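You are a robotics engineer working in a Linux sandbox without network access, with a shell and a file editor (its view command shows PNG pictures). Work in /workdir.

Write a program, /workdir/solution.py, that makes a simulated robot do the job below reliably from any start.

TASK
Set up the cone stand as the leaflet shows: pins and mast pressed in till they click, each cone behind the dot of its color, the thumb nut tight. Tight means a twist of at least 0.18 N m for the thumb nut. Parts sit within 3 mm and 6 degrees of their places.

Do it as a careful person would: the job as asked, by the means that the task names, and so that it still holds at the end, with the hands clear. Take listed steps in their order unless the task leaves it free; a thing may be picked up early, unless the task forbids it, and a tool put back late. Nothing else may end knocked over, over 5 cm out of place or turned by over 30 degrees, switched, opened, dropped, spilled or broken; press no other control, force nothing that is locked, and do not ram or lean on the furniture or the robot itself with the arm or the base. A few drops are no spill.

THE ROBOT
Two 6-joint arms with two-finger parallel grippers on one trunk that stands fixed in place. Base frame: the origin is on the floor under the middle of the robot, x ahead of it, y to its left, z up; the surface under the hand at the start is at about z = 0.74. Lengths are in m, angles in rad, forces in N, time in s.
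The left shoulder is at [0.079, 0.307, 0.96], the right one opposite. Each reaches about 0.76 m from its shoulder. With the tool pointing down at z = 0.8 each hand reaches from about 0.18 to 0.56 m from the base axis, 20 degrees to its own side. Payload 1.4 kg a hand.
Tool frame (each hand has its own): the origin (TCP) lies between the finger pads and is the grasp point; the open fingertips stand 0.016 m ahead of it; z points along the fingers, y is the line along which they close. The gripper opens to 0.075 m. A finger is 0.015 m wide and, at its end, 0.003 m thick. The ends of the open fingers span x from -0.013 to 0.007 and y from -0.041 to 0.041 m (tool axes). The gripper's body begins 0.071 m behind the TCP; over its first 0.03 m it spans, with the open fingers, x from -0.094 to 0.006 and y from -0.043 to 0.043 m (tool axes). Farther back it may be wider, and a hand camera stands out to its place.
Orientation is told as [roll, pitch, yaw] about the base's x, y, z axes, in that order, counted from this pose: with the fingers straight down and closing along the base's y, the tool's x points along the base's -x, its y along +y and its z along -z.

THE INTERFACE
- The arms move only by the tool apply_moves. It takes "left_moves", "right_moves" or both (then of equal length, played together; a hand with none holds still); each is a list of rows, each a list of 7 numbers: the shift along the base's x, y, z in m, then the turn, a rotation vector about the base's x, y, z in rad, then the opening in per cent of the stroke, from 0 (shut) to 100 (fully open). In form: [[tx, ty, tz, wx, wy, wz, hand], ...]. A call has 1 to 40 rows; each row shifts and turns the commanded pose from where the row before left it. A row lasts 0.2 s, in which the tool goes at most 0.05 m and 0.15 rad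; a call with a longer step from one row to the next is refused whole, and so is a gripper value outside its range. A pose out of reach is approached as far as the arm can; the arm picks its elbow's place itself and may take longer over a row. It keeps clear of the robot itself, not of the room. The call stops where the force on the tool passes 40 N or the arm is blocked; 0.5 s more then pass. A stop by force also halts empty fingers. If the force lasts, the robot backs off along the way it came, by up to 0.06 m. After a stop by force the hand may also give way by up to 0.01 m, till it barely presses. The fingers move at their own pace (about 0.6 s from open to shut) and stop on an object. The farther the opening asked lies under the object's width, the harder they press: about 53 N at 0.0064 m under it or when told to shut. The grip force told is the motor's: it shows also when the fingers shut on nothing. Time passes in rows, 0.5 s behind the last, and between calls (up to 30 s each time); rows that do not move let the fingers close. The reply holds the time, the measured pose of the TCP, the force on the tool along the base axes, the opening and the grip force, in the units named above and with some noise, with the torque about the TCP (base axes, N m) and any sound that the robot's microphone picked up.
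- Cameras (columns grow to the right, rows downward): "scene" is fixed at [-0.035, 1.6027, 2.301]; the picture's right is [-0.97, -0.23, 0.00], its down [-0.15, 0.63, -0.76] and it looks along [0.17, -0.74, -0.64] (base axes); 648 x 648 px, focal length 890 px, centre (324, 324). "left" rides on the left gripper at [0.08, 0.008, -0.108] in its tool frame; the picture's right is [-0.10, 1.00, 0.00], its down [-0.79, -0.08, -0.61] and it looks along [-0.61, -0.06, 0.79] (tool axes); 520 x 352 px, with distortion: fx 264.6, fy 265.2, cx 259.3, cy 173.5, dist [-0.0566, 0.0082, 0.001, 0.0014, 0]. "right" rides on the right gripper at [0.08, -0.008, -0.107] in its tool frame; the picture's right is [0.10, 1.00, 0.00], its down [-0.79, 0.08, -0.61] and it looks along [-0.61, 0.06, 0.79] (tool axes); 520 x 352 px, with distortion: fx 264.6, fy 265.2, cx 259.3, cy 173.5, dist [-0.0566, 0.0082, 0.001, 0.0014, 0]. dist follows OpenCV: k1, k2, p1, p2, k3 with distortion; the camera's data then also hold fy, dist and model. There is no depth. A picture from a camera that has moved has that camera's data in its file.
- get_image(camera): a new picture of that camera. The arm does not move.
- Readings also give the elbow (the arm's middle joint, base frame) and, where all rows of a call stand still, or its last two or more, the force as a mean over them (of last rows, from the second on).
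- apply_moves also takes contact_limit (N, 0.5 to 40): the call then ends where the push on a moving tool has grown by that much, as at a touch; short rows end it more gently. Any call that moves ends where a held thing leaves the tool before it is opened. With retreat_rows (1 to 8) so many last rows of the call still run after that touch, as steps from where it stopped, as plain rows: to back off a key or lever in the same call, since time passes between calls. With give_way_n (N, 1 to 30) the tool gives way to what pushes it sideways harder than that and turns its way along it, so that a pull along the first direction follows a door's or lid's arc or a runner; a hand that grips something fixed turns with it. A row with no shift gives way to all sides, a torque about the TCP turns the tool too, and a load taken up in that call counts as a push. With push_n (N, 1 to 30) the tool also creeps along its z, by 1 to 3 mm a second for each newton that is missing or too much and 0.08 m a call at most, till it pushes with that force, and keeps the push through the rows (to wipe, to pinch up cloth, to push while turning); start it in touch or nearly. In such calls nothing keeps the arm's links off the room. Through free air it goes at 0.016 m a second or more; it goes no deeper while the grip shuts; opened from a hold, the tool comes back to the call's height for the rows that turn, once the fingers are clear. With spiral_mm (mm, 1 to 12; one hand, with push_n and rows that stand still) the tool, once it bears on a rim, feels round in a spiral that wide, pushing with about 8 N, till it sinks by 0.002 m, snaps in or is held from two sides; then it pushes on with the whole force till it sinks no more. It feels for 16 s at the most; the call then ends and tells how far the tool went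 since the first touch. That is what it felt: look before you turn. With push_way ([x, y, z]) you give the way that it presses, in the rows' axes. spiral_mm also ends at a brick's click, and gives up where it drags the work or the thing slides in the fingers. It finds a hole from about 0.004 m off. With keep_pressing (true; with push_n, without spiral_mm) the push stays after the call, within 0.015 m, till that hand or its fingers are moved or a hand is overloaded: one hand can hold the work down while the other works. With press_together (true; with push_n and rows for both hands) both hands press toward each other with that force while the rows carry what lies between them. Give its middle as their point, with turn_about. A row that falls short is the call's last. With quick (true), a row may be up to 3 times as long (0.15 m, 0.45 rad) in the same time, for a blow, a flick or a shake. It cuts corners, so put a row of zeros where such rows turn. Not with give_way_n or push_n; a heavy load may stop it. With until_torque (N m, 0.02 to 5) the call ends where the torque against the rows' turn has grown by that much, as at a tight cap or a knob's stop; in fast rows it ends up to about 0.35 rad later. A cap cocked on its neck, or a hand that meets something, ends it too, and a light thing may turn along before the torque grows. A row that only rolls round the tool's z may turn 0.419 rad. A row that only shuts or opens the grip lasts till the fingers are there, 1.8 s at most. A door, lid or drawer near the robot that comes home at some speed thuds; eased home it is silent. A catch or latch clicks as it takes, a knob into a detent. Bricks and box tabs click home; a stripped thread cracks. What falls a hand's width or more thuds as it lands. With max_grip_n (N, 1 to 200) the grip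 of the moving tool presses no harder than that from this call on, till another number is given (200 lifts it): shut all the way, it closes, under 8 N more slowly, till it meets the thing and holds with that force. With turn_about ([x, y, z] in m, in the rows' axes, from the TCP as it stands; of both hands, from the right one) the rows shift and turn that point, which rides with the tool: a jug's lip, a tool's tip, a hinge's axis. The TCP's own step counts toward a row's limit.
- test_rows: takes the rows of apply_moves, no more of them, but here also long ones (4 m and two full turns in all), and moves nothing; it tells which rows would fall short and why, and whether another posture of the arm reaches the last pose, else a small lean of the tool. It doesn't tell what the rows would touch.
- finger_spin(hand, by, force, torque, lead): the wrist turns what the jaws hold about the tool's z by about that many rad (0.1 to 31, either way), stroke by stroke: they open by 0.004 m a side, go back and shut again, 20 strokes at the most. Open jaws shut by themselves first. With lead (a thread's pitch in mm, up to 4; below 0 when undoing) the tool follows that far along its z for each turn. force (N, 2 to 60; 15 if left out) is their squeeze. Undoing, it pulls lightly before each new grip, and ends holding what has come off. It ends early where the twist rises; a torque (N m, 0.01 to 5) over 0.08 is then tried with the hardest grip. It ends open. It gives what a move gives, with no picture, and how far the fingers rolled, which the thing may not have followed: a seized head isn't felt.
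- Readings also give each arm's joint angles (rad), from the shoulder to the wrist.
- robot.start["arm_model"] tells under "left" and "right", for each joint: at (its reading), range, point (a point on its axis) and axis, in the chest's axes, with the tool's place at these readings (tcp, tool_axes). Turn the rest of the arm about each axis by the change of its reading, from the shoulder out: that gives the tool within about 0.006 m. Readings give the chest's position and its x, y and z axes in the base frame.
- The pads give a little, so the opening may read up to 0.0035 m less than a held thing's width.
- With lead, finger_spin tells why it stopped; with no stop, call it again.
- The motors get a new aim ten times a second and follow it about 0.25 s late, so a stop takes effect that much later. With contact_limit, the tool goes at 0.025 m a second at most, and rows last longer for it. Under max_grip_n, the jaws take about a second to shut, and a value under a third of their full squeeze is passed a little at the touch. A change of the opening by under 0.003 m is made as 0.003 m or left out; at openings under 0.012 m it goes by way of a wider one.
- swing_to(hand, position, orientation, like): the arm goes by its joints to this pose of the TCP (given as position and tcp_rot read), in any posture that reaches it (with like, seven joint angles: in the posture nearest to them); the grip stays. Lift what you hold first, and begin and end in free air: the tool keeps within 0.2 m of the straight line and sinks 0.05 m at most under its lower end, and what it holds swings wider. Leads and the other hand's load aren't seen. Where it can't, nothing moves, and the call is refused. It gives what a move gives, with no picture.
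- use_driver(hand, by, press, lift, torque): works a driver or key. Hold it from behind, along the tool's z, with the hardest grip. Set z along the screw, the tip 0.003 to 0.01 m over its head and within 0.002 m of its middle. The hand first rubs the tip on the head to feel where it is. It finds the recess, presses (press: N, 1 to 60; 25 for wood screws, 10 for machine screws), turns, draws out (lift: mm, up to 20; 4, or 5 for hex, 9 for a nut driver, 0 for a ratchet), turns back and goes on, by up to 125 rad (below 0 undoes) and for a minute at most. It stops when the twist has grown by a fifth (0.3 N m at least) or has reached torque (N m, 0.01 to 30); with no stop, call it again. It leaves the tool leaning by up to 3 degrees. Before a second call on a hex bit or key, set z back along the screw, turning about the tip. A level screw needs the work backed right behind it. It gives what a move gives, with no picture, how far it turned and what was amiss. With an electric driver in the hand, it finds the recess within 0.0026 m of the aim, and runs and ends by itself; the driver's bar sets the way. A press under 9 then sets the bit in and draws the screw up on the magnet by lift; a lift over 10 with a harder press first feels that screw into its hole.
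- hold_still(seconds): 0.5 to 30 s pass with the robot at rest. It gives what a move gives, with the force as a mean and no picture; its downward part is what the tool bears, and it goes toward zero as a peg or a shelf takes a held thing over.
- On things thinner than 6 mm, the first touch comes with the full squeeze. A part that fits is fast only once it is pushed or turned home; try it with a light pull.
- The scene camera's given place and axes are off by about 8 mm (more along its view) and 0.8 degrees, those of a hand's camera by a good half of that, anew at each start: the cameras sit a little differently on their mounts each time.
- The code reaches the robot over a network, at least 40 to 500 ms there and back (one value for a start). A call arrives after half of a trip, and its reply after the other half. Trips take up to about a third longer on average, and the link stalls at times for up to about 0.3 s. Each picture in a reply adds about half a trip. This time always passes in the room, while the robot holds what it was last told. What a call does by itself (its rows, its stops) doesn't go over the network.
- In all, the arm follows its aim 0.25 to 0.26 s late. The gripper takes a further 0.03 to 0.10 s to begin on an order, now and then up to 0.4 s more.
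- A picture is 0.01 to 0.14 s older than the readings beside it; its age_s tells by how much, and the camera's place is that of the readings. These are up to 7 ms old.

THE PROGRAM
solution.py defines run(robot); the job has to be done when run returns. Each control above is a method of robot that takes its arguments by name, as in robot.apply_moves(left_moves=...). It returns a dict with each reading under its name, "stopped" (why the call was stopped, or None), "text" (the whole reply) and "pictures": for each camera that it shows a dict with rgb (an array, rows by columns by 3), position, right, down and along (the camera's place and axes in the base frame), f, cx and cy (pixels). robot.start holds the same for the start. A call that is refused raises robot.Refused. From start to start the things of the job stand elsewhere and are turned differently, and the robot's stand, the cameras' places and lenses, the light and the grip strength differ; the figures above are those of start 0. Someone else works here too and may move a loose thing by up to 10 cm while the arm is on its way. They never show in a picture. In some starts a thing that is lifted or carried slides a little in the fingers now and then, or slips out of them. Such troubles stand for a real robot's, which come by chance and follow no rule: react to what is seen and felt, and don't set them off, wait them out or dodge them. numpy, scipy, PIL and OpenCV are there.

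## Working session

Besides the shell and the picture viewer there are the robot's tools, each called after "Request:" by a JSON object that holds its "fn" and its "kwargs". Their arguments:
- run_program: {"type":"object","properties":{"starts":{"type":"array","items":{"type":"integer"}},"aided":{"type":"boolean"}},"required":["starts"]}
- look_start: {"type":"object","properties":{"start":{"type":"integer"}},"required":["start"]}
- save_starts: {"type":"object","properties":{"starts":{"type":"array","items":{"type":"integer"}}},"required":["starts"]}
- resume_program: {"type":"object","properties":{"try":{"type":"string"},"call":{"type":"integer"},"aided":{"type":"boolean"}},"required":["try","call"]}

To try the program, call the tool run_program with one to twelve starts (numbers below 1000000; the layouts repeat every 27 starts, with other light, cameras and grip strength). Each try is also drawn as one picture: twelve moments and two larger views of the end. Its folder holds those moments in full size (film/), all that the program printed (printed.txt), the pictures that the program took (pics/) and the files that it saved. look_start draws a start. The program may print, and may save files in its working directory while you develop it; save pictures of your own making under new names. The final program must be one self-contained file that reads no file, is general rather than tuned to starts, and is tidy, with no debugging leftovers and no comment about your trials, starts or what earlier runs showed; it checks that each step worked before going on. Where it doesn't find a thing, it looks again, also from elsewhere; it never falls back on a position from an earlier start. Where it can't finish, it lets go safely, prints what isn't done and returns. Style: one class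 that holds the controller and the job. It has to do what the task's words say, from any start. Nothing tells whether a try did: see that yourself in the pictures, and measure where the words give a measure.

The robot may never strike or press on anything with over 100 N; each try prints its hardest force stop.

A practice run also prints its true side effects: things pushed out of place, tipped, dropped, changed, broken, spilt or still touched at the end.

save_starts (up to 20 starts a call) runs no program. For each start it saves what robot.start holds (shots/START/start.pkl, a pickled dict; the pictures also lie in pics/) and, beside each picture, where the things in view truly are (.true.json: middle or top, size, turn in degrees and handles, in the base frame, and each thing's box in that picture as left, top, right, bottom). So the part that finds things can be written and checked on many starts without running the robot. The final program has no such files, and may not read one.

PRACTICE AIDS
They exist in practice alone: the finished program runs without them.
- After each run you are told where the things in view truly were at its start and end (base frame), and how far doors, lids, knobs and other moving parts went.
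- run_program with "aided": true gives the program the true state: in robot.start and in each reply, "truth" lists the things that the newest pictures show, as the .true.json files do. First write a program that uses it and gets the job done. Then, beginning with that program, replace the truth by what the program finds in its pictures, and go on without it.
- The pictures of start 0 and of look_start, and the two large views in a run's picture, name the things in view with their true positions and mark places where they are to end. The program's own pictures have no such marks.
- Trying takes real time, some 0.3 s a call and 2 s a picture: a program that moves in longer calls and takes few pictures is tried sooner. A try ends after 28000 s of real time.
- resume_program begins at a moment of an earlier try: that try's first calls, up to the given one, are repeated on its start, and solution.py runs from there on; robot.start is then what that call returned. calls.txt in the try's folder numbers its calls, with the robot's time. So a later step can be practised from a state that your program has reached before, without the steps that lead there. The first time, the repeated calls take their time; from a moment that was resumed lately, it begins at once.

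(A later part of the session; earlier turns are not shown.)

```bash
cd /workdir && cat src/g_job.py
```

```text
    # ---- taking a part

    def grasp(self, plan):
        """Closes the fingers on a part, which they follow by sight on their way in; returns its grip."""
        part, hand, spec = plan.part, plan.hand, GRIPS[plan.part.kind]
        self.failures.append((hand, self.grasp_pose(part, plan.way)))
        self.park(self.other(hand))
        self.open_to(hand, spec.wide)
        self.travel(hand, self.grasp_pose(part, plan.way) @ shift(z=-0.09))
        seen = False
        for back in (0.04, 0.0):
            seen |= self.sight(plan, 0.012)
            if not seen and back == 0:
                raise RuntimeError(f'the {part.kind} does not show ahead of the fingers')
            self.slide(hand, self.grasp_pose(part, plan.way) @ shift(z=-back))
        self.sight(plan, 0.005)
        for _ in range(2):
            goal = self.grasp_pose(part, plan.way)
            if norm(place_of(goal) - place_of(self.tool(hand))) > 2 * MM:
                self.follow(hand, [self.joints_for(hand, goal)] * 2)
        grip = inverse(self.tool(hand)) @ part.frame
        miss = carry(grip, UP * spec.height) - carry(inverse(goal) @ part.frame, UP * spec.height)
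        if abs(miss[1]) > (spec.wide - spec.width) / 2 - MM or norm(miss) > 0.012:
            raise RuntimeError(f'the fingers did not get round the {part.kind}')
        self.shut(hand, spec.force)
        if not 0.7 * spec.width < hand.opening < spec.width + 0.007:
            raise RuntimeError(f'the fingers did not close on the {part.kind}')
        self.failures.pop()
        return grip

    def hold(self, plan):
        part, hand = plan.part, plan.hand
        grip = self.grasp(plan)
        part.grip = part.hold = between_pads(part, grip)
        part.holds = [part.hold, shift(y=-carry(grip, UP * GRIPS[part.kind].height)[1]) @ grip]
        part.hand, hand.load, part.doubt, part.origin = hand, part, None, self.tool(hand)

    def take(self, plan):
        """Lifts a part clear of where it stands, and measures how it lies in the fingers."""
        part, hand, lift = plan.part, plan.hand, GRIPS[plan.part.kind].lift
        if plan.ease == 0:
            raise RuntimeError(f'there is no way to take the {part.kind}')
        self.hold(plan)
        part.moves += 1
        start, low, self.clicked = self.tool(hand), part.frame[2, 3], False
        sunk = SUNK[part.kind, 'rack'] * MM if part.parent is self.rack else 0.0
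        if sunk and not self.draw_out(part, start, sunk - 5 * MM):
            self.put_back(part, start, 'sticks in the rack')
        part.parent = None
        self.slide(hand, shift(z=lift) @ start, 0.007)
        self.measure(part)
        risen = part.frame[2, 3] - low
        if sunk and risen < sunk - 4 * MM:
            self.put_back(part, shift(z=-risen) @ self.tool(hand), 'has slid in the fingers')
        if risen < lift - 7 * MM:
            self.slide(hand, shift(z=lift - risen) @ self.tool(hand), 0.007)

    def put_back(self, part, tool, why):
        part.parent = self.rack
        self.bear(part.hand, tool, place_of(part.grip), [0 * UP] * 3)
        self.release(part)
        raise RuntimeError(f'the {part.kind} {why}')

    def draw_out(self, part, start, rise):
        """Draws a part up in short steps, so that the rack stays down if it sticks; tells whether it came."""
        hand, stalls, point = part.hand, 0, place_of(part.grip)
        while stalls < 5:
            before = self.tool(hand)[2, 3] - start[2, 3]
            if before > rise:
                return True
            self.bear(hand, shift(z=before + 0.009) @ start, point, [0.3 * stalls * UP] * (5 if stalls else 2), 0.8 * stalls)
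            stalls += self.tool(hand)[2, 3] - start[2, 3] < before + 0.003
            self.note('    draw', stalls, (place_of(self.tool(hand)) - place_of(start)) * 1000, turn_of(self.tool(hand) @ inverse(start)) / DEG)
        return False

    def sight(self, plan, reach):
        """Makes sure by a picture that the part has not moved and the grasp has room; tells whether the part shows."""
        part, shot = plan.part, self.look(plan.hand)
        loose = part.parent in (None, self.rack)
        base = None if loose else self.see_base(shot)
        self.check_surroundings(shot)
        there = base is not None or self.relocate(part, shot, reach)
        if base is not None:
            part.frame = base @ inverse(self.base.frame) @ part.frame
        if there is False and (loose or reach > 0.01):
            if loose:
                self.forget(part)
            raise RuntimeError(f'the {part.kind} is not where it was')
        if self.taking(plan.hand, part, plan.way, *self.surroundings(part), BARELY) == 0:
            raise RuntimeError(f'there is no room to take the {part.kind} that way')
        return bool(there)

    # ---- setting a part down

    def deliver(self, part, place):
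        """Carries a held part to its place, fits it there and lets go."""
        hand = part.hand
        self.park(self.other(hand))
        angle = self.best_turn(part, place)
        hovers = [self.seated(part, place, angle, place.entry + rise) for rise in (0.035, 0.022, HOVER)]
        self.travel(hand, next((tool for tool in hovers if joint_room(self.joints(hand, tool)) > 0.04), hovers[-1]))
        self.insert(part, place, angle)
        self.finish(part, place, firm=False)

    def best_turn(self, part, place):
        """The angle at which a held part goes to its place with the most room and in the best view."""
        eases, turns = self.settings(part.hand, part, part.grip, place), []
        low, high = self.widest_stroke(eases) if part is self.nut else (0, 0)
        if high > low:
            return (low + high) / 2 * DEG
        for angle in sorted(eases, key=eases.get, reverse=True):
            if eases[angle] > 0.75 * max(eases.values()) and all(abs(wrap(angle - other, 360)) > 40 for other in turns):
                turns.append(angle)
        if len(turns) < 2 or not place.lookouts:
            return max(eases, key=eases.get) * DEG
        return DEG * max(turns[:3], key=lambda angle: eases[angle] + self.lookouts(
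            part, place, self.seated(part, place, angle * DEG))[1])

    def refit(self, part):
        """Takes a firm hold of a part that is in its place but not yet home, and brings it home."""
        place = part.place
        if part.refits >= 4:
            raise RuntimeError(f'the {part.kind} does not go home')
        self.hold(self.firm_plan(part))
        part.refits += 1
        if part is self.nut:    # should it need another hold, that is to be a different one
            self.failures.append((part.hand, self.tool(part.hand)))
        if not place.free:
            self.insert(part, place, min(np.multiply(GRIPS[part.kind].turns, DEG),
                                         key=lambda angle: abs(wrap(angle - self.angle(part, place)))))
        self.finish(part, place, firm=True)

    @staticmethod
    def seated(part, place, angle, height=0.0, peck=(0, 0, 0)):
        """The tool's pose with a held part turned by an angle, at a height above its seat."""
        return shift(*peck[:2], height) @ place_frame(place) @ spin(angle + peck[2]) @ inverse(part.grip)

    def height(self, part, place):
        """How far a held part is above its seat."""
        return (self.tool(part.hand) @ part.grip)[2, 3] - place_frame(place)[2, 3]

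    def angle(self, part, place):
        """How far a held part is turned against its seat."""
        return heading(inverse(place_frame(place)) @ self.tool(part.hand) @ part.grip)

    def astray(self, part, place):
        """Whether a held part is too far to the side to be in its place."""
        return norm((self.tool(part.hand) @ part.grip)[:2, 3] - place_frame(place)[:2, 3]) > 2 * MM + 2 * place.slack

    def insert(self, part, place, angle):
        """Lines a held part up with its place and lowers it, again and again till it is in."""
        part.place = part.parent = None
        lookouts, _ = self.lookouts(part, place, self.seated(part, place, angle))
        self.measure(part, place, lookouts)
        for attempt, peck in enumerate(PECKS):
            if attempt % 3 == 0 or self.astray(part, place):
                self.line_up(part, place, angle, peck, lookouts)
            elif self.height(part, place) > place.entry - 4 * MM:
                self.hover(part, place, angle, peck)
            self.work_down(part, place, self.seated(part, place, angle, 0.0, peck))
            if place.parent is None:
                return
            self.measure(part, place, lookouts)
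            if self.clicked or self.height(part, place) < place.deep and not self.astray(part, place):
                part.place = None if place.parent is self.rack else place
                return
        raise RuntimeError(f'the {part.kind} does not go in')

    def misfit(self, part, place, angle, peck):
        """How far a held part is from hovering just above where it will touch; up to 1 is near enough."""
        miss = gap(self.seated(part, place, angle, place.entry + 3 * MM, peck) @ part.grip, self.tool(part.hand) @ part.grip)
        return max(norm(miss[:2]) / place.slack, abs(miss[2]) / (3 * MM), norm(miss[3:]) / (1.5 * DEG))

    def hover(self, part, place, angle, peck):
        """Brings a held part, by the readings, to just above where it will touch."""
        hand, wanted = part.hand, self.seated(part, place, angle, place.entry + 3 * MM, peck)
        if norm(gap(wanted, self.tool(hand))[:2]) > 0.03 and self.height(part, place) > place.entry:
            self.travel(hand, shift(z=HOVER) @ wanted)
        for again in range(4):
            self.stroke(hand, wanted)
            self.note('    stroke', gap(wanted @ part.grip, self.tool(hand) @ part.grip) * ((1000,) * 3 + (57,) * 3), 'sag', hand.sag * 1000, 'lag', hand.lag * 1000)
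            if self.misfit(part, place, angle, peck) < 1 + again / 4:
                return

    def line_up(self, part, place, angle, peck, lookouts):
        """Brings a held part, by sight, to just above where it will touch."""
        for attempt in range(4):
            self.hover(part, place, angle, peck)
            self.measure(part, place, lookouts, 2)
            if self.misfit(part, place, angle, peck) < 1.8 + attempt / 3:
                return

    def work_down(self, part, place, goal):
        """Lowers a part as far as it goes, shaking or scrubbing it where it sticks."""
        stalls = 0
        for _ in range(20):
            before = self.height(part, place)
            inside = before < place.entry - 0.005
            aim = max(before - (0.025 if inside and place.slack > 0.8 * MM else 0.008), place.free - 3 * MM)
            if inside and stalls % 2:
                self.scrub(part, shift(z=aim) @ goal, 0.7 * (stalls - 1))
            else:
                self.press(part, shift(z=aim) @ goal, [1.5 * stalls] * (6 if stalls else 3), 0.8 * stalls)
            now = self.height(part, place)
            stalls = 0 if now < (before + aim) / 2 - MM else stalls + 1
            if now < place.free + 0.5 * MM or stalls > (1 if now > place.entry - 3 * MM else 3) or (
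                    stalls and self.astray(part, place)):
                return

    def press(self, part, goal, forces, wiggle=0.0, quick=False):
        """Pushes a held part down, with one force a row."""
        self.bear(part.hand, goal, place_of(part.grip), [-UP * force for force in forces], wiggle, quick)

    def scrub(self, part, goal, force):
        """Presses a held part lightly down while the hand twists it to and fro and bears round its sides."""
        hand, frame, path, pushes = part.hand, goal @ part.grip, [], []
        for k in range(1, 17):
            side = 1.3 * math.sin(math.pi * k / 16) * np.array([math.cos(1.2 * k), math.sin(1.2 * k), 0])
            path.append(self.joints_for(hand, frame @ spin(4.5 * DEG * math.sin(math.pi * k / 4)) @ inverse(part.grip)))
            pushes.append(lead_for(hand.side, path[-1], place_of(frame), side - UP * force))
        self.follow(hand, path, pushes)

    def finish(self, part, place, firm):
        """Fastens a part that is in, lets go and checks it.  Only a firm hold is strained to its limit."""
        hand = part.hand
        if part.place is not None and part.kind == self.unfitted()[0].kind:
            part.done = not place.free or (self.screw_down if part is self.nut else self.press_home)(part, place, firm)
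        self.release(part, place)
        self.confirm(part, hand)

    def press_home(self, part, place, firm):
        """Presses harder and harder, and tells whether the part has clicked home."""
        goal = self.seated(part, place, self.angle(part, place))
        most = (0.26 if firm else 0.19) / self.softness(part.hand, goal, place_of(place_frame(place)))
        for peak in (15, 21, 27, 32, 37, 42):
            if peak < most and not self.clicked:
                self.press(part, goal, peak * PULSE, quick=peak > 25)
        if firm and not self.clicked:
            self.measure(part, place, self.lookouts(part, place, goal)[0])
            return part.refits > 2 and self.height(part, place) < 1.5 * MM
        return self.clicked

    def screw_down(self, nut, place, firm):
        """Turns the nut clockwise, stroke by stroke, till it stands fast from the start of a stroke."""
        hand, spec, force, resisted = nut.hand, GRIPS['nut'], GRIPS['nut'].force, False
        low, high = np.multiply(self.widest_stroke(self.settings(hand, nut, nut.grip, place)), DEG)
        if high - low < (10 if firm else 85) * DEG:
            return False
        middle, marks = (low + high) / 2, np.linspace(high - 15 * DEG, low, math.ceil((high - low) / (40 * DEG) + 0.6))
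        at = middle + wrap(self.angle(nut, place) - middle)
        height = nut.seat[2, 3] - place.seat[2, 3] if firm else place.free
        nut.grip = pose(UP * spec.ahead, nut.grip[:3, :3]) @ shift(z=-spec.height)

        def astray():
            return norm(gap(self.seated(nut, place, at, max(height, NUT_CLEAR)), self.tool(hand))[:3])

        def swing(end, push=None):
            """Turns the hand about the stud, clear of the bar; returns the twist that it reads at the end."""
            nonlocal at
            if hand.adrift or astray() > 0.01:
                raise RuntimeError('the hand has strayed from the nut')
            tools = [self.seated(nut, place, angle, max(height, NUT_CLEAR))
                     for angle in np.linspace(at, end, int(abs(end - at) / 0.135) + 2)]
            path, stud = [self.joints_for(hand, tool) for tool in tools[1:] + tools[-1:]], place_of(place_frame(place))
            self.follow(hand, path, None if push is None else [lead_for(hand.side, q, stud, -UP * push) for q in path])
            lag = turn_of(self.tool(hand) @ inverse(tools[-1]))[2]
            self.note(f'    swing {at/DEG:.0f}->{end/DEG:.0f} h {height*1000:.1f} Tz {hand.torque[2]:.2f} lag {lag:.3f} open {hand.opening*1000:.1f} F {force:.0f}', (place_of(self.tool(hand)) - place_of(tools[-1])) * 1000)
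            at = end
            return (hand.torque[2] + lag * JOINT_STIFFNESS[5]) / 2

        def go_back():
            self.open_to(hand, spec.width + 0.013)
            for _ in range(3):
                swing(high)
                if astray() < 2.5 * MM:
                    break

        self.park(self.other(hand))
        self.lodge(nut, place, height)
        go_back()
        idle = {mark: swing(mark, 0.0) for mark in marks}
        for stroke in range(int(10 * 2 * math.pi / (high - low)) + 10):
            go_back()
            self.shut(hand, force)
            for mark in marks if height < 1.3 * PITCH or resisted or stroke == 0 else marks[-1:]:
                fall = PITCH * (at - mark) / (2 * math.pi)
                twist = swing(mark, 3.0 if height > place.free - PITCH else 0.0) - idle[mark]
                if twist > STIFF:
                    break
                height = max(0.0, height - fall)
                self.lodge(nut, place, height)
            if resisted and twist > TIGHT and mark == marks[0]:
                return True
            resisted = twist > STIFF
            if height < PITCH or resisted:    # the grip is made as hard as the twist needs, and no harder
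                force = max(36, min(60, force * (1.2 if (resisted or height == 0) and twist < 1.2 * TIGHT else 1)))
        return False

    def release(self, part, place=None):
        """Lets go of a part at a place, or where it sits, and backs off."""
        hand, place = part.hand, place or part.place or new_place(part.kind, part.parent, part.seat)
        rest = self.height(part, place) if part.parent is None else part.seat[2, 3] - place.seat[2, 3]
        self.open_to(hand, max(hand.opening, GRIPS[part.kind].width) + 0.014)
        part.hand = hand.load = None
        self.lodge(part, place, np.clip(rest, 0, place.free) * (not part.done))
        self.slide(hand, self.tool(hand) @ shift(z=-0.05))

    def confirm(self, part, hand):
        """Checks by sight that a part has stayed where it was put."""
        shots = [self.look(hand)]
        if part.place is None:
            if not self.relocate(part, shots[0], 0.008):
                self.forget(part)
            return
        shots.append(self.look(self.other(hand)))
        for shot in shots:
            self.see_base(shot)
        for shot in shots:
            self.mark_gripper(shot)
        fit = self.fit_against_stand(part, part.frame, spread(MM, MM, 3 * MM, 0.02, 0.02, 0.04), shots, outline_of(part))
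        self.note('confirm', part.kind, np.round(fit.shares, 2).tolist(), fit.step * ((1000,) * 3 + (57,) * 3))
        if max(fit.shares) < 0.35 and not self.relocate(part, shots[0], 0.008):
            self.forget(part)
            raise RuntimeError(f'the {part.kind} has not stayed in its place')
        unsure = fit.step[2] > 2.2 * MM or part is self.nut and max(fit.shares) < 0.5
        if part.done and part.kind not in RACK_SEATS and unsure and part.refits < 2 + (part is self.nut):
            part.done = False
            self.lodge(part, part.place, max(0.0, fit.step[2]))

    # ---- bringing the base within reach

    def base_goal(self):
        """Where the base can be pulled to, between the trays and on the table; None if it may stay."""
        start = self.base.frame
        rim = frame_lines(0 * UP, *BASE_HALF, (16, 8))[:, :3]
        trays = cv2.dilate(np.uint8(self.tray), np.ones((7, 7), np.uint8))
        near = 0.395 - 0.7 * max(0.0, -0.06 - start[1, 3])    # the left arm has to reach its socket
        for pull in np.arange(start[0, 3] - near, 0.039, -0.005):
            for side in (0.0, 0.007, -0.007, 0.014, -0.014, 0.021, -0.021):
                goal = shift(-pull, side) @ start
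                swept = np.vstack([carry(shift(-pull * share, side * share) @ start, rim) for share in (0.4, 0.7, 1)])
                front = carry(goal, line((-0.048, -0.13, 0), (-0.048, 0.13, 0), 20)[:, :3])
                if not on_map(trays, swept).any() and on_map(self.bare, front).mean() > 0.8:
                    return goal
        return None

    def bring_base_near(self):
        """Pulls the base toward the robot if the arms could not reach over its mast."""
        while self.pulls < 4 and (goal := self.base_goal()) is not None:
            swept = [block(frame, *BASE_HALF, 0.0, TABLE, TABLE + 0.1)
                     for frame in (goal, shift(*(place_of(goal) + place_of(self.base.frame)) / 2) @ spin(heading(goal)))]
            loose = [part for part in self.parts if part.kind in ('holder', 'cone', 'bar', 'nut') and not part.place
                     and clearance(balls_at(part.frame, BALLS[part.kind]), swept) < 0.008]
            if loose:
                plan = self.spare_plan(loose[0], [], swept)
                if plan is None:
                    self.pulls += 4
                    return
                self.take(plan)
                self.deliver(plan.part, plan.place)
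                self.find_lost()
            else:
                self.pull_base(goal)

    def pull_base(self, goal):
        handles = [self.socket] * (not self.mast.place) + [part for part in self.parts if part.done and part.kind in ('pin', 'mast')]
        move, plans = goal @ inverse(self.base.frame), []
        for handle in handles:
            for (name, *_), (ease, way) in self.takings(handle).items():
                hand = self.hands[name == 'right']
                if ease > 0 and joint_room(self.joints(hand, move @ self.grasp_pose(handle, way))) > 0.05:
                    plans.append(Record(part=handle, hand=hand, way=way, ease=ease - 3 * abs(handle.seat[1, 3])))
        if not plans:
            self.pulls += 4
            return
        plan = max(plans, key=lambda plan: plan.ease)
        hand, before = plan.hand, self.base.frame
        self.grasp(plan)
        self.pulls += 1
        if norm(gap(before, self.base.frame)[:2]) < 0.01:
            start = self.tool(hand)
            self.drag(hand, move @ start)
            self.state[-3:-1] += (place_of(self.tool(hand)) - place_of(start))[:2]
            self.put(self.base, on_table(*self.state[-3:]))
        self.open_to(hand, GRIPS[plan.part.kind].wide)
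        self.slide(hand, self.tool(hand) @ shift(z=-0.06))
        self.seek_base(hand)

    def drag(self, hand, goal):
        """Takes the tool to a pose level with it, by tugs as hard as what it holds needs."""
        force, way = 10.0, unit((place_of(goal) - place_of(self.tool(hand))) * (1, 1, 0))
        for _ in range(16):
            rest = (place_of(goal) - place_of(self.tool(hand))) @ way
            if rest < 0.008 or force > 30:
                return
            step = min(rest, 0.024)
            self.bear(hand, pose((step - rest) * way) @ goal, 0 * UP, np.outer(PULSE, force * way))
            moved = rest - (place_of(goal) - place_of(self.tool(hand))) @ way
            self.note(f'    drag {force:.0f} rest {rest*1000:.1f} moved {moved*1000:.1f}', gap(goal, self.tool(hand)) * ((1000,) * 3 + (57,) * 3), hand.force)
            force += max(0.0, 4 * (0.8 - moved / step))

    # ---- the job

    def all_places(self):
        places = [new_place('mast', self.base, pose(SOCKET - UP * 0.024), 24, 5, 15, 2, 0.6),
                  new_place('bar', self.mast, shift(z=0.162), 28, 0, 2.8, 2, 0.6),
                  new_place('nut', self.bar, shift(z=0.016), 12, 6.5, 9.2, 1, 0.6)]
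        for hole, colour in zip(HOLES, self.colours):
            places += [new_place('pin', self.base, pose(hole - UP * 0.012), 12, 4, 8, 1, 0.6),
                       new_place('holder', self.base, pose(hole), 70, 0, 3, 1, 1.0),
                       new_place('cone', self.base, pose(hole + UP * 0.0035), 66, 0, 3, 1, 1.5, colour)]
        return places

    def free_places(self, kind):
        return [place for place in self.places
                if place.kind == kind and all(part.place is not place for part in self.parts)]

    def unfitted(self):
        """The parts that are not yet home, in the leaflet's order."""
        return [part for kind in ORDER for part in self.parts if part.kind == kind and not part.done]

    def fit_next(self):
        """Fits one more part, or moves one to where it can be taken better."""
        self.find_lost()
        kind, self.least = self.unfitted()[0].kind, ROOMY
        parts, places = [part for part in self.unfitted() if part.kind == kind], self.free_places(kind)
        held = next((hand.load for hand in self.hands if hand.load), None)
        if held is None:
            self.bring_base_near()
            for part in parts:
                if part.place:
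                    self.refit(part)
                    return
            plan = self.best_move(parts, places)
            if plan.ease == 0:
                self.least = BARELY
                plan = self.best_move(parts, places)
            self.take(plan)
            held, places = plan.part, [plan.place]
        elif held is self.mast:
            places = self.free_places('mast')
        options = [(max(self.settings(held.hand, held, held.grip, place).values()), place) for place in places
                   if place.kind == held.kind and (place.parent is None or place.colour == held.colour)]
        ease, place = max(options, key=lambda option: option[0], default=(0, None))
        self.deliver(held, place if ease > 0 else self.spare_place(held))

    def check_hold(self, hand):
        """Raises if the hand's load has left the fingers."""
        part = hand.load
        if part is not None and hand.order == 0 and hand.opening < 0.6 * GRIPS[part.kind].width:
            if part.place or part.parent:
                self.release(part)
            else:
                part.frame, part.hand, hand.load = self.tool(hand) @ part.grip, None, None
                self.forget(part)
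            raise RuntimeError(f'the {part.kind} has left the fingers')

    def recover(self):
        """Frees both hands from whatever they touch, and looks for the base."""
        for hand in sorted(self.hands, key=lambda hand: hand.load is not None):
            self.stay(hand, 2)
            self.check_hold(hand)
            if hand.load and (hand.load.place or hand.load.parent):
                self.release(hand.load)
            tool, room_at = self.tool(hand), self.gauge(hand)
            if hand.load is not None:
                ways = [shift(z=rise) @ tool for rise in (0.08, 0.05, 0.03)]
            else:
                self.open_to(hand, max(hand.opening + 0.012, 0.02))
                ways = [tool @ shift(z=-back) for back in (0.06, 0.03)]
            ways = [way for way in ways if joint_room(q := self.joints(hand, way)) > 0.02 and room_at(q) > room_at(hand.q)]
            if ways and room_at(hand.q) < 0.02:
                self.slide(hand, ways[0], 0.007)
            if hand.load is None:
                self.park(hand)
        self.seek_base(min(self.hands, key=lambda hand: hand.load is not None))

    def persist(self, step):
        """Does a step; if it fails, recovers and does it again."""
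        for attempt in range(ATTEMPTS):
            try:
                if attempt:
                    self.recover()
                return step()
            except Exception as trouble:
                print(f'Trouble: {trouble}.')
        raise RuntimeError('a step keeps failing')

    def let_go(self):
        """Sets down what is held and takes both hands clear."""
        for hand in self.hands:
            if hand.load is not None:
                self.deliver(hand.load, self.spare_place(hand.load))
        for hand in self.hands:
            self.park(hand)

    def run(self):
        try:
            self.survey()
            for _ in range(40):
                if self.unfitted():
                    self.persist(self.fit_next)
        except RuntimeError as trouble:
            print(f'Giving up: {trouble}.')
        try:
            self.persist(self.let_go)
        except RuntimeError:
            print('The hands could not be cleared.')
        missing = [part.kind for part in self.unfitted()]
        print('Not fitted: ' + ', '.join(missing) if missing else 'The cone stand is set up.')


def run(robot):
    ConeStand(robot).run()
```

```bash
cd /workdir && cat src/d_ctl.py
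```

```text
# ------------------------------------------------------------------------------- controller

TRUNK = [block(shift(0.08), 0.083, 0.46, 0.0, 0.78, 0.856), block(shift(-0.04), 0, 0, 0.07, 0.85, 1.6),
         *[block(shift(0.06, y), 0, 0, 0.06, 0.85, 1.0) for y in (-0.3, 0.3)]]
CHEST = np.array(list(itertools.product(np.linspace(0, 0.165, 12), np.linspace(-0.46, 0.46, 47), (0.78, 0.858))))
ROW_SHIFT, ROW_TURN = 0.038, 0.115
SIGHT = np.array([-math.sin(19 * DEG), 0, math.cos(19 * DEG)])   # past the fingers, tool axes
# Views from above as the left hand takes them: x, y, yaw and lean (degrees).
HIGH_VIEWS = [(0.37, 0.12, -15, 20), (0.30, 0.05, -80, 6), (0.30, 0.25, -70, 6), (0.30, 0.44, -65, 6),
              (0.40, 0.30, 0, 24), (0.36, 0.47, 15, 16), (0.30, 0.36, 75, 6), (0.30, 0.17, 60, 6)]
MORE_VIEWS = [(0.28, 0.30, 0, 2), (0.29, 0.10, -30, 3), (0.28, 0.52, 60, 8), (0.42, 0.2, 50, 20),
              (0.42, 0.42, -45, 20), (0.33, 0.0, -10, 14)]
GIVE = 0.35 * MM        # how far the readings sink for each newton that the hand presses with
ORDER = ('pin', 'holder', 'cone', 'mast', 'bar', 'nut')
PITCH, STIFF, TIGHT = 1 * MM, 0.12, 0.26    # of the nut's thread; twists where it bears and where it is tight
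NUT_CLEAR = 3.5 * MM    # the hand follows the nut no farther down than this above its seat
PULSE = np.array([0.35, 0.7, 1, 1, 1, 0.5, 0])       # shares of a push, one a row
ATTEMPTS = 8
ROOMY, BARELY = 0.15, 0.01    # eases that are asked for as a rule, and as a last resort
TOOL_DOUBT = spread(*[1.2 * MM] * 3, *[0.004] * 3)   # what the calibration leaves open


class ConeStand:
    """Controls both arms and puts the stand together.  A step that fails raises RuntimeError."""

    def __init__(self, robot):
        self.robot = robot
        self.state = np.zeros(39)     # the errors of both arms, then the base's x, y and yaw
        self.doubt = block_diag(arm_doubt(-1), arm_doubt(1), np.eye(3))
        self.hands = [Record(name=name, side=side, span=slice(18 * k, 18 * k + 18), order=100.0,
                             load=None, mount=None, sample=None, cream=None, lag=JOINT_LAG, sag=np.zeros(6), adrift=False)
                      for k, (name, side) in enumerate((('left', -1), ('right', 1)))]
        self.take_readings(robot.start)
        for hand in self.hands:
            hand.aim = hand.read
            hand.mount = inverse(hand.read) @ self.given_camera(robot.start['pictures'][hand.name])
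        self.colours = None           # of the base's dots from left to right, once it is found
        self.base, self.rack = Part('base'), Part('rack')
        self.socket = Part('socket', parent=self.base, seat=pose(SOCKET * (1, 1, 0) + UP * BASE_TOP))
        self.mast = Part('mast', parent=self.rack, seat=RACK_SEATS['mast'][0])
        self.block, self.bar, self.nut = Part('block', parent=self.rack, seat=self.mast.seat), Part('bar'), Part('nut')
        self.parts = [self.base, self.socket, self.rack, self.block,
                      *[Part('pin', parent=self.rack, seat=seat) for seat in RACK_SEATS['pin']],
                      self.mast, *[Part('cone', colour) for colour in SPOTS if colour != 'dark'], self.bar,
                      *[Part('holder') for _ in range(4)], self.nut]
        self.ceiling = TABLE + 0.2    # all that is not yet surveyed is taken to be lower than this
        self.bare = self.tray = None  # maps of the ground
        self.levels = np.full(CELLS.shape[:2], (TABLE + TRAY) / 2)
        self.clutter, self.rims = [], []
        self.places = []
        self.least = ROOMY            # the least ease that a plan has to have
        self.failures = []            # hands and poses of grasps that have failed
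        self.clicked, self.stops, self.pulls = False, 0, 0

    def note(self, *words):
        pass

    # ---- readings and commands

    def take_readings(self, reply):
        for hand in self.hands:
            rotation = Rotation.from_euler('xyz', reply[hand.name + '_tcp_rot']).as_matrix()
            hand.read = pose(reply[hand.name + '_position'], rotation @ FINGERS_DOWN)
            hand.q = np.delete(reply[hand.name + '_joint angles'], 2)
            hand.opening = reply[hand.name + '_opening']
            hand.force = np.array(reply[hand.name + '_ft_force'])
            hand.torque = np.array(reply[hand.name + '_ft_torque'])

    @staticmethod
    def given_camera(picture):
        axes = np.c_[picture['right'], picture['down'], picture['along']]
        return pose(picture['position'], Rotation.from_matrix(axes).as_matrix())

    def other(self, hand):
        return self.hands[hand is self.hands[0]]

    def tool(self, hand, q=None):
        """The tool's true pose, now or at given joint readings."""
        return true_tool(hand.side, self.state[hand.span], hand.q if q is None else q)

    def joints(self, hand, tool):
        return read_joints(hand.side, self.state[hand.span], tool)

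    def joints_for(self, hand, tool):
        q = self.joints(hand, tool)
        if joint_room(q) < -0.035:
            raise RuntimeError(f'a pose is out of the {hand.name} arm\'s reach')
        return q

    def send(self, hand, path, quick=False):
        """Commands a row for each set of joint angles, or more where the step would be too long.

        Returns why the arm was stopped, or None.
        """
        aims = [hand.aim]
        for q in path:
            step = gap(aims[-1], forward(hand.side, np.clip(q, JOINT_LOW + 0.003, JOINT_HIGH - 0.003))[0])
            count = int(max(norm(step[:3]) / 0.049, norm(step[3:]) / 0.148) / (3 if quick else 1)) + 1
            aims += [aims[-1] @ nudge(step * (k + 1) / count) for k in range(count)]
        rows = [[*(place_of(b) - place_of(a)).tolist(), *turn_of(b @ inverse(a)).tolist(), float(hand.order)]
                for a, b in zip(aims, aims[1:])]
        for first in range(0, len(rows), 40):
            stop = self.apply(hand, rows[first:first + 40], aims[min(first + 40, len(rows))], quick=quick)
            if stop:
                return stop
        return None

    def apply(self, hand, rows, aim, **options):
        return self.digest(self.robot.apply_moves(**{hand.name + '_moves': rows}, **options), hand, aim)

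    def digest(self, reply, hand, aim):
        """Takes in a move's reply, and returns why it was stopped or None.  A stop resets both arms' aims."""
        self.take_readings(reply)
        self.listen(reply)
        stops = max([self.stops, *map(int, re.findall(r'stops so far: (\d+)', reply['text']))])
        short = 'out of reach' in reply['text']
        hand.aim = aim
        for each in self.hands if reply['stopped'] or stops > self.stops else [hand] * short:
            each.aim, each.adrift = each.read, True
        self.stops = stops
        return reply['stopped'] or ('out of reach' if short else None)

    def listen(self, reply):
        """Keeps track of whether a part has clicked in, and not popped out again."""
        for row in reply['text'].split('\n'):
            for sound in re.findall('snap|click|pop', row) if row.startswith('heard') else ():
                self.clicked = sound != 'pop'

    def stay(self, hand, rows=1, **options):
        self.apply(hand, [[0.0] * 6 + [float(hand.order)]] * rows, hand.aim, **options)

    def open_to(self, hand, width):
        """Opens the fingers; from a hold, the arm first ceases to strain against it."""
        if hand.order == 0:
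            self.send(hand, [hand.q + hand.sag])
        hand.order = 100 * min(1.0, width / STROKE)
        self.stay(hand)

    def shut(self, hand, force):
        hand.order = 0.0
        self.stay(hand, 3, max_grip_n=force)

    def aimed_joints(self, hand):
        q = backward(hand.side, hand.aim)
        return hand.q if q is None else q

    def leg(self, hand, start, end, pace=1.0):
        """Joint angles, one set a row, along a straight line in joint space."""
        frames = [forward(hand.side, q)[0] for q in np.linspace(start, end, 9)]
        steps = np.array([gap(a, b) for a, b in zip(frames, frames[1:])])
        rows = 8 * max(norm(steps[:, :3]).max() / ROW_SHIFT, norm(steps[:, 3:]).max() / ROW_TURN)
        return list(np.linspace(start, end, int(rows / pace) + 2)[1:])

    def straight(self, hand, start, end, step):
        """Joint angles, one set a row, along a straight line of the tool."""
        move, twist = place_of(end) - place_of(start), turn_of(end @ inverse(start))
        count = int(max(norm(move) / step, norm(twist) / (3 * step))) + 1
        return [self.joints_for(hand, pose(place_of(start) + share * move, turn(share * twist) @ start[:3, :3]))
                for share in np.linspace(0, 1, count + 1)[1:]]

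    def droop(self, hand, q):
        """How far the joints hang behind their command, by the arm's own sag and by its load."""
        if hand.load is None:
            return hand.sag
        return hand.sag + lead_for(hand.side, q, place_of(forward(hand.side, q)[0]), UP * GRIPS[hand.load.kind].weight)

    def follow(self, hand, path, pushes=None, quick=False):
        """Takes the joints along a path, with the command ahead of them by their lag and their droop.

        Both are learnt in free air.  In touch with something, pushes gives each row's further lead.
        """
        lead, aims = np.clip(self.aimed_joints(hand) - hand.q - self.droop(hand, hand.q), -hand.lag, hand.lag), []
        for before, q in zip([hand.q] + path, path):
            lead = np.clip(lead + 8 * (q - before), -hand.lag, hand.lag)
            aims.append(q + lead + self.droop(hand, q))
        distance = norm(path[-1] - hand.q)
        stop = self.send(hand, aims if pushes is None else np.add(aims, pushes), quick)
        self.check_hold(hand)
        if pushes is None:
            if stop:
                raise RuntimeError(f'the {hand.name} arm was stopped ({stop})')
            miss = np.clip(path[-1] - hand.q, -0.03, 0.03) * (abs(lead) == hand.lag)
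            hand.sag = np.clip(hand.sag + (0.7 if distance > 0.4 else 0.5) * miss, -0.05, 0.05)
            hand.lag = np.clip(hand.lag + 0.1 * miss * np.sign(lead), 0.5 * JOINT_LAG, 1.6 * JOINT_LAG)

    def slide(self, hand, goal, step=0.012):
        """Moves the tool straight to a pose in free air."""
        self.follow(hand, self.straight(hand, self.tool(hand), goal, step))

    def stroke(self, hand, goal):
        """Lifts the tool and lowers it to a pose, every joint from the same side each time."""
        q, top = self.joints_for(hand, goal), shift(z=0.007) @ goal
        way = self.joints_for(hand, top) - q
        way = np.where(abs(way) > 0.004, np.sign(way), 1) * np.maximum(abs(way), 0.008)
        rise = shift(z=max(0.0, top[2, 3] - self.tool(hand)[2, 3])) @ self.tool(hand)
        self.follow(hand, self.straight(hand, self.tool(hand), rise, 0.006) + self.straight(hand, rise, top, 0.012)[:-1]
                    + [q + share * way for share in (1, 1, 0.6, 0.25, 0)])

    def bear(self, hand, goal, point, forces, wiggle=0.0, quick=False):
        """Moves toward a pose while a point in the tool's frame pushes with one force a row."""
        path = self.straight(hand, self.tool(hand), goal, 0.006)
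        path += path[-1:] * (len(forces) - len(path))
        forces = [forces[0]] * (len(path) - len(forces)) + list(forces)
        self.follow(hand, path, [lead_for(hand.side, path[-1], carry(goal, point), force)
                                 + wiggle * hand.lag * (1, 1, -1, 1, 1, 1) * (-1) ** k * (k < len(path) - 1)
                                 for k, force in enumerate(forces)], quick)

    # ---- paths

    def part_blocks(self, without=()):
        """All parts that are known and not held."""
        return [piece for part in self.parts if part.frame is not None and part.hand is None
                and part not in without for piece in blocks_of(part)]

    def blocks(self, without=()):
        return TRUNK + self.clutter + self.part_blocks(without)

    def gauge(self, hand, others=None):
        """A function that tells the room round an arm at given joint angles.

        It counts the table, all known things, and the other arm now or at other joint angles.
        """
        other = self.other(hand)
        others = [other.q] if others is None else others
        blocks = np.array(self.blocks() + [floor(self.ceiling)])
        body = np.vstack([self.balls(other, q) for q in others])
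        limbs = np.vstack([limb_balls(other.side, q) for q in others])

        def room(q):
            balls = self.balls(hand, q)
            return min(clearance(balls, blocks), apart(balls, body), apart(limb_balls(hand.side, q), limbs))

        return room

    def balls(self, hand, q, opening=None, load=True):
        """Balls that fill the hand, its load and the forearm; the fingers come first."""
        errors = self.state[hand.span]
        flange, places, _ = forward(hand.side, q + joint_errors(errors, q))
        own = hand_balls(hand.opening if opening is None else opening)
        if load and hand.load is not None:
            own = np.vstack([own, balls_at(hand.load.grip, BALLS[hand.load.kind])])
        arm = np.c_[np.linspace(places[2], places[3], 5), np.full(5, 0.045)]
        return np.vstack([balls_at(flange @ nudge(errors[9:15]), own), arm]) + (*errors[15:], 0)

    def route(self, hand, start, goal):
        """Joint-space corners of a path that keeps clear of all known things, or None."""
        room_at = self.gauge(hand)
        ends = [(self.balls(hand, q), room_at(q)) for q in (start, goal)]

        def travelled(a, b):
            return norm(a[:, :3] - b[:, :3]).max()

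        def clear(a, b):
            count = int(travelled(self.balls(hand, a), self.balls(hand, b)) / 0.015) + 2
            for share in sorted(np.linspace(0, 1, count), key=lambda s: abs(s - 0.5)):
                balls = self.balls(hand, a + share * (b - a))
                need = min(0.025, *[room - 0.002 + 0.1 * travelled(balls, end) for end, room in ends])
                if room_at(a + share * (b - a)) < need:
                    return False
            return True

        def ways_out(q):
            tool = self.tool(hand, q)
            outward = unit((place_of(tool) - shoulder(hand.side)) * (1, 1, 0))
            corners = [self.joints(hand, pose(place_of(tool) + up * UP - back * outward,
                                              turn(lean * np.cross(outward, UP)) @ tool[:3, :3]))
                       for up in (0.04, 0.09, 0.15, 0.22) for back in (-0.06, 0.0, 0.05, 0.12)
                       for lean in (0.0, 0.4)]
            return [q] + [c for c in corners if joint_room(c) > 0.03 and clear(q, c)]

        if clear(start, goal):
            return [goal]
        pairs = [(a, b) for ups in [ways_out(goal)] for a in ways_out(start) for b in ups]
        for a, b in sorted(pairs, key=lambda p: norm(p[0] - start) + norm(p[1] - p[0]) + norm(goal - p[1])):
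            if clear(a, b):
                return [q for q in (a, b) if q is not start and q is not goal] + [goal]
        return None

    def travel(self, hand, goal):
        """Takes the tool to a pose through free air, by way of its rest if there is no shorter path."""
        end, rest = self.joints_for(hand, goal), self.joints_for(hand, rest_pose(hand.side))
        corners, path = self.route(hand, hand.q, end), []
        if corners is None:
            legs = self.route(hand, hand.q, rest), self.route(hand, rest, end)
            if None in legs:
                raise RuntimeError(f'no clear path for the {hand.name} arm')
            corners = legs[0] + legs[1]
        for a, b in zip([hand.q] + corners, corners):
            path += self.leg(hand, a, b, 0.85 if hand.load else 1.0) + [b]
        self.follow(hand, path)
        if hand.adrift:
            self.anchor(hand, end)

    def anchor(self, hand, q):
        """After a stop the commanded pose is only roughly known.  In free air, this sets it anew."""
        aim = forward(hand.side, q + self.droop(hand, q) - hand.sag)[0]
        angles = Rotation.from_matrix(aim[:3, :3] @ FINGERS_DOWN).as_euler('xyz')
        try:
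            reply = self.robot.swing_to(hand=hand.name, position=place_of(aim).tolist(), orientation=angles.tolist(),
                                        like=np.insert(q, 2, 0).tolist())
        except self.robot.Refused:
            return
        hand.sag, hand.adrift = np.zeros(6), False
        self.digest(reply, hand, aim)

    def park(self, hand):
        """Takes a hand out of the way, and opens it if it is empty."""
        if norm(place_of(self.tool(hand) - rest_pose(hand.side))) > 0.04:
            self.travel(hand, rest_pose(hand.side))
        if hand.load is None and hand.order < 100:
            self.open_to(hand, STROKE)

    # ---- cameras and calibration

    def look(self, hand):
        """A picture of a hand's camera, with the chest and the grippers marked as hiding what is behind them."""
        reply = self.robot.get_image(camera=hand.name)
        self.listen(reply)
        shot = make_shot(reply['pictures'][hand.name], self.tool(hand) @ hand.mount)
        other = self.other(hand)
        shot.hand, shot.q, shot.opening, shot.other = hand, hand.q, hand.opening, (other, other.q, other.opening)
        self.mark_gripper(shot)
        return shot

    def mark_gripper(self, shot):
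        shot.camera = self.tool(shot.hand, shot.q) @ shot.hand.mount
        shot.hidden[:] = 0
        chest = carry(inverse(shot.camera), CHEST)
        ahead = abs(chest[:, :2]).max(1) < 1.6 * chest[:, 2]
        if ahead.any():
            cover(shot.hidden, shot, CHEST[ahead])
        for hand, q, opening in ((shot.hand, shot.q, shot.opening), shot.other):
            for piece in gripper_pieces(opening):
                corners = carry(self.tool(hand, q), piece)
                if hand is shot.hand or carry(inverse(shot.camera), corners)[:, 2].min() > 0.03:
                    cover(shot.hidden, shot, corners)

    def tie_camera(self, shot):
        """Finds the open fingers in a picture and so the camera's place on the hand."""
        hand, outline = shot.hand, finger_outline(shot.hand.side)
        view = shot, np.zeros_like(shot.hidden)
        start = best_shift([view], [self.tool(hand, shot.q)], outline, grid(MM, 0.015, 0.015, 0.015))
        fit = fit_outline(view, outline, start, spread(*[0.005] * 3, *[0.006] * 3))
        if fit.share > 0.7:
            hand.mount, hand.sample = inverse(fit.frame) @ shot.camera, shot
            self.mark_gripper(shot)

    def put(self, part, frame):
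        """Notes where a part is, and with it all that sits in it."""
        part.frame = frame
        if frame is not None:
            part.last = place_of(frame)
        for child in self.parts:
            if child.parent is part:
                self.put(child, None if frame is None else frame @ child.seat)

    def lodge(self, part, place, height):
        """Notes that a part rests at a place, so far above its seat."""
        part.parent, part.seat = place.parent, place.seat @ shift(z=height)
        self.put(part, place_frame(place) @ shift(z=height))

    def forget(self, part):
        """Notes that a part, or the rack that holds it, is not where it was."""
        if part.parent is self.rack:
            part = self.rack
        self.put(part, part.frame)
        self.put(part, None)
        part.parent = part.place = None
        part.done = False

    def masked(self, shot, subject=None):
        """The shot's mask with the known parts added that may hide the subject (None: any)."""
        hidden, eye = shot.hidden.copy(), place_of(shot.camera)
        loose = subject is not None and not subject.hand and subject.parent in (None, self.rack)
        for part in self.parts:
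            if part.frame is None or part is subject or part in (self.base, self.socket) and not loose:
                continue
            frame = self.tool(part.hand) @ part.grip if part.hand else part.frame
            corners = carry(frame, HULLS[part.kind])
            if subject is not None and not part.hand and part.parent is not subject and (
                    corners[:, 2].max() < subject.frame[2, 3] + 0.008 or part is subject.parent
                    or norm(frame[:2, 3] - eye[:2]) > norm(subject.frame[:2, 3] - eye[:2]) - 0.01):
                continue
            if carry(inverse(shot.camera), corners)[:, 2].min() > 0.01:
                cover(hidden, shot, corners, 3)
        return hidden

    def see_base(self, shot):
        """The base's pose as this picture shows it, or None.  It also improves the calibration."""
        view, fit = (shot, self.masked(shot)), None
        if self.colours:
            start = best_shift([view], [self.base.frame], base_outline, grid(MM, 0.008, 0.008, 0))
            fit = fit_outline(view, base_outline, start, spread(0.004, 0.004, 0.002, 0.006, 0.006, 0.02))
        if fit is None or fit.share < 0.75 or fit.hits < 60:
            found = find_base(shot, self.colours)
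            if found is None:
                return None
            if self.colours is None:
                self.state[-3:] = *found.frame[:2, 3], heading(found.frame)
            fit = fit_outline(view, base_outline, found.frame, spread(*[0.008] * 3, *[0.03] * 3))
            if fit.share < 0.65 or fit.hits < 60:
                return None
            self.colours = found.colours
        seen = inverse(shot.camera) @ fit.frame
        self.learn(shot, seen, fit.doubt)
        self.mark_gripper(shot)
        pixels = project(shot, carry(shot.camera @ seen, PLAIN))
        plain = in_view(shot, pixels, view[1])
        if plain.sum() > 8:
            cream = np.median(sample(shot.smooth, pixels)[plain], 0)
            shot.hand.cream = cream if shot.hand.cream is None else 0.8 * shot.hand.cream + 0.2 * cream
        return shot.camera @ seen

    def learn(self, shot, seen, noise):
        """Kalman update of the arm's errors and the base's place from one sight of the base."""
        hand = shot.hand

        def miss(state):
            camera = true_tool(hand.side, state[hand.span], shot.q) @ hand.mount
            return gap(seen, inverse(camera) @ on_table(*state[-3:]))

        lever = transport(inverse(hand.mount @ seen))
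        noise = 3 * noise + lever @ spread(*[0.7 * MM] * 3, *[0.003] * 3) @ lever.T
        for drift in (0.1 * MM, 0.05):
            doubt = self.doubt + spread(*[0] * 36, drift, drift, 5 * drift)
            state = self.state
            for _ in range(3):
                off = miss(state)
                slopes = np.array([miss(state + 1e-5 * axis) - off for axis in np.eye(39)]).T / 1e-5
                surprise = off + slopes @ (self.state - state)
                weight = np.linalg.inv(slopes @ doubt @ slopes.T + noise)
                gain = doubt @ slopes.T @ weight
                state = self.state - gain @ surprise
            if surprise @ weight @ surprise < 25:
                self.state, self.doubt = state, doubt - gain @ slopes @ doubt
                break
        self.put(self.base, on_table(*self.state[-3:]))

    def view_poses(self, hand, target, distances, leans, turns, others=None):
        """Clear and reachable tool poses whose camera sees the target past the fingers."""
        room_at, away = self.gauge(hand, others), target - shoulder(hand.side)
        for distance, lean, angle in itertools.product(distances, leans, turns):
            tool = hand_pose(target, math.atan2(away[1], away[0]) + angle * DEG, lean * DEG)
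            tool = tool @ pose(-place_of(hand.mount) - distance * SIGHT)
            q = self.joints(hand, tool)
            if joint_room(q) > 0.06 and room_at(q) > 0.025:
                yield tool

    def foresee(self, hand, tool, others):
        """A shot from a pose, only to tell what the fingers and the other hand at given joint angles would hide."""
        shot, other = copy.copy(hand.sample), self.other(hand)
        shot.hand, shot.q, shot.opening, shot.other = hand, self.joints(hand, tool), STROKE, (other, others, other.opening)
        shot.hidden = shot.hidden.copy()
        self.mark_gripper(shot)
        return shot

    def high_view(self, hand, x, y, yaw, lean):
        """A picture from above everything; y and yaw are given as for the left hand."""
        self.travel(hand, hand_pose((x, -hand.side * y, 1.0), -hand.side * yaw * DEG, lean * DEG))
        return self.look(hand)

    def seek_base(self, hand):
        """Looks for the base from above; at first this also ties the camera to the open fingers."""
        self.park(self.other(hand))
        for view in ((0.34, 0.1, -20, 12), (0.28, 0.1, -20, 2), (0.37, 0.1, -20, 24), (0.35, 0.0, -20, 16),
                     (0.27, 0.0, -10, 8), (0.3, 0.2, -45, 10)):
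            shot = self.high_view(hand, *view)
            if hand.sample is None:
                self.tie_camera(shot)
            if hand.sample and self.see_base(shot) is not None:
                return
        raise RuntimeError(f'the {hand.name} camera does not find the base')

    def calibrate(self, hand, distances, count):
        """Looks at the base from several sides, and returns the shots."""
        views = [(tool, self.joints(hand, tool)) for tool in self.view_poses(
            hand, carry(self.base.frame, (-0.01, 0, BASE_TOP)), distances, (-5, 8, 20, 32), range(-60, 61, 20))]
        shots, used = [], []
        while views and len(shots) < count and len(used) < 2 * count:
            used.append(hand.q)
            self.travel(hand, max(views, key=lambda view: norm(np.array(used) - view[1]).min())[0])
            shot = self.look(hand)
            if self.see_base(shot) is not None:
                shots.append(shot)
        return shots
```

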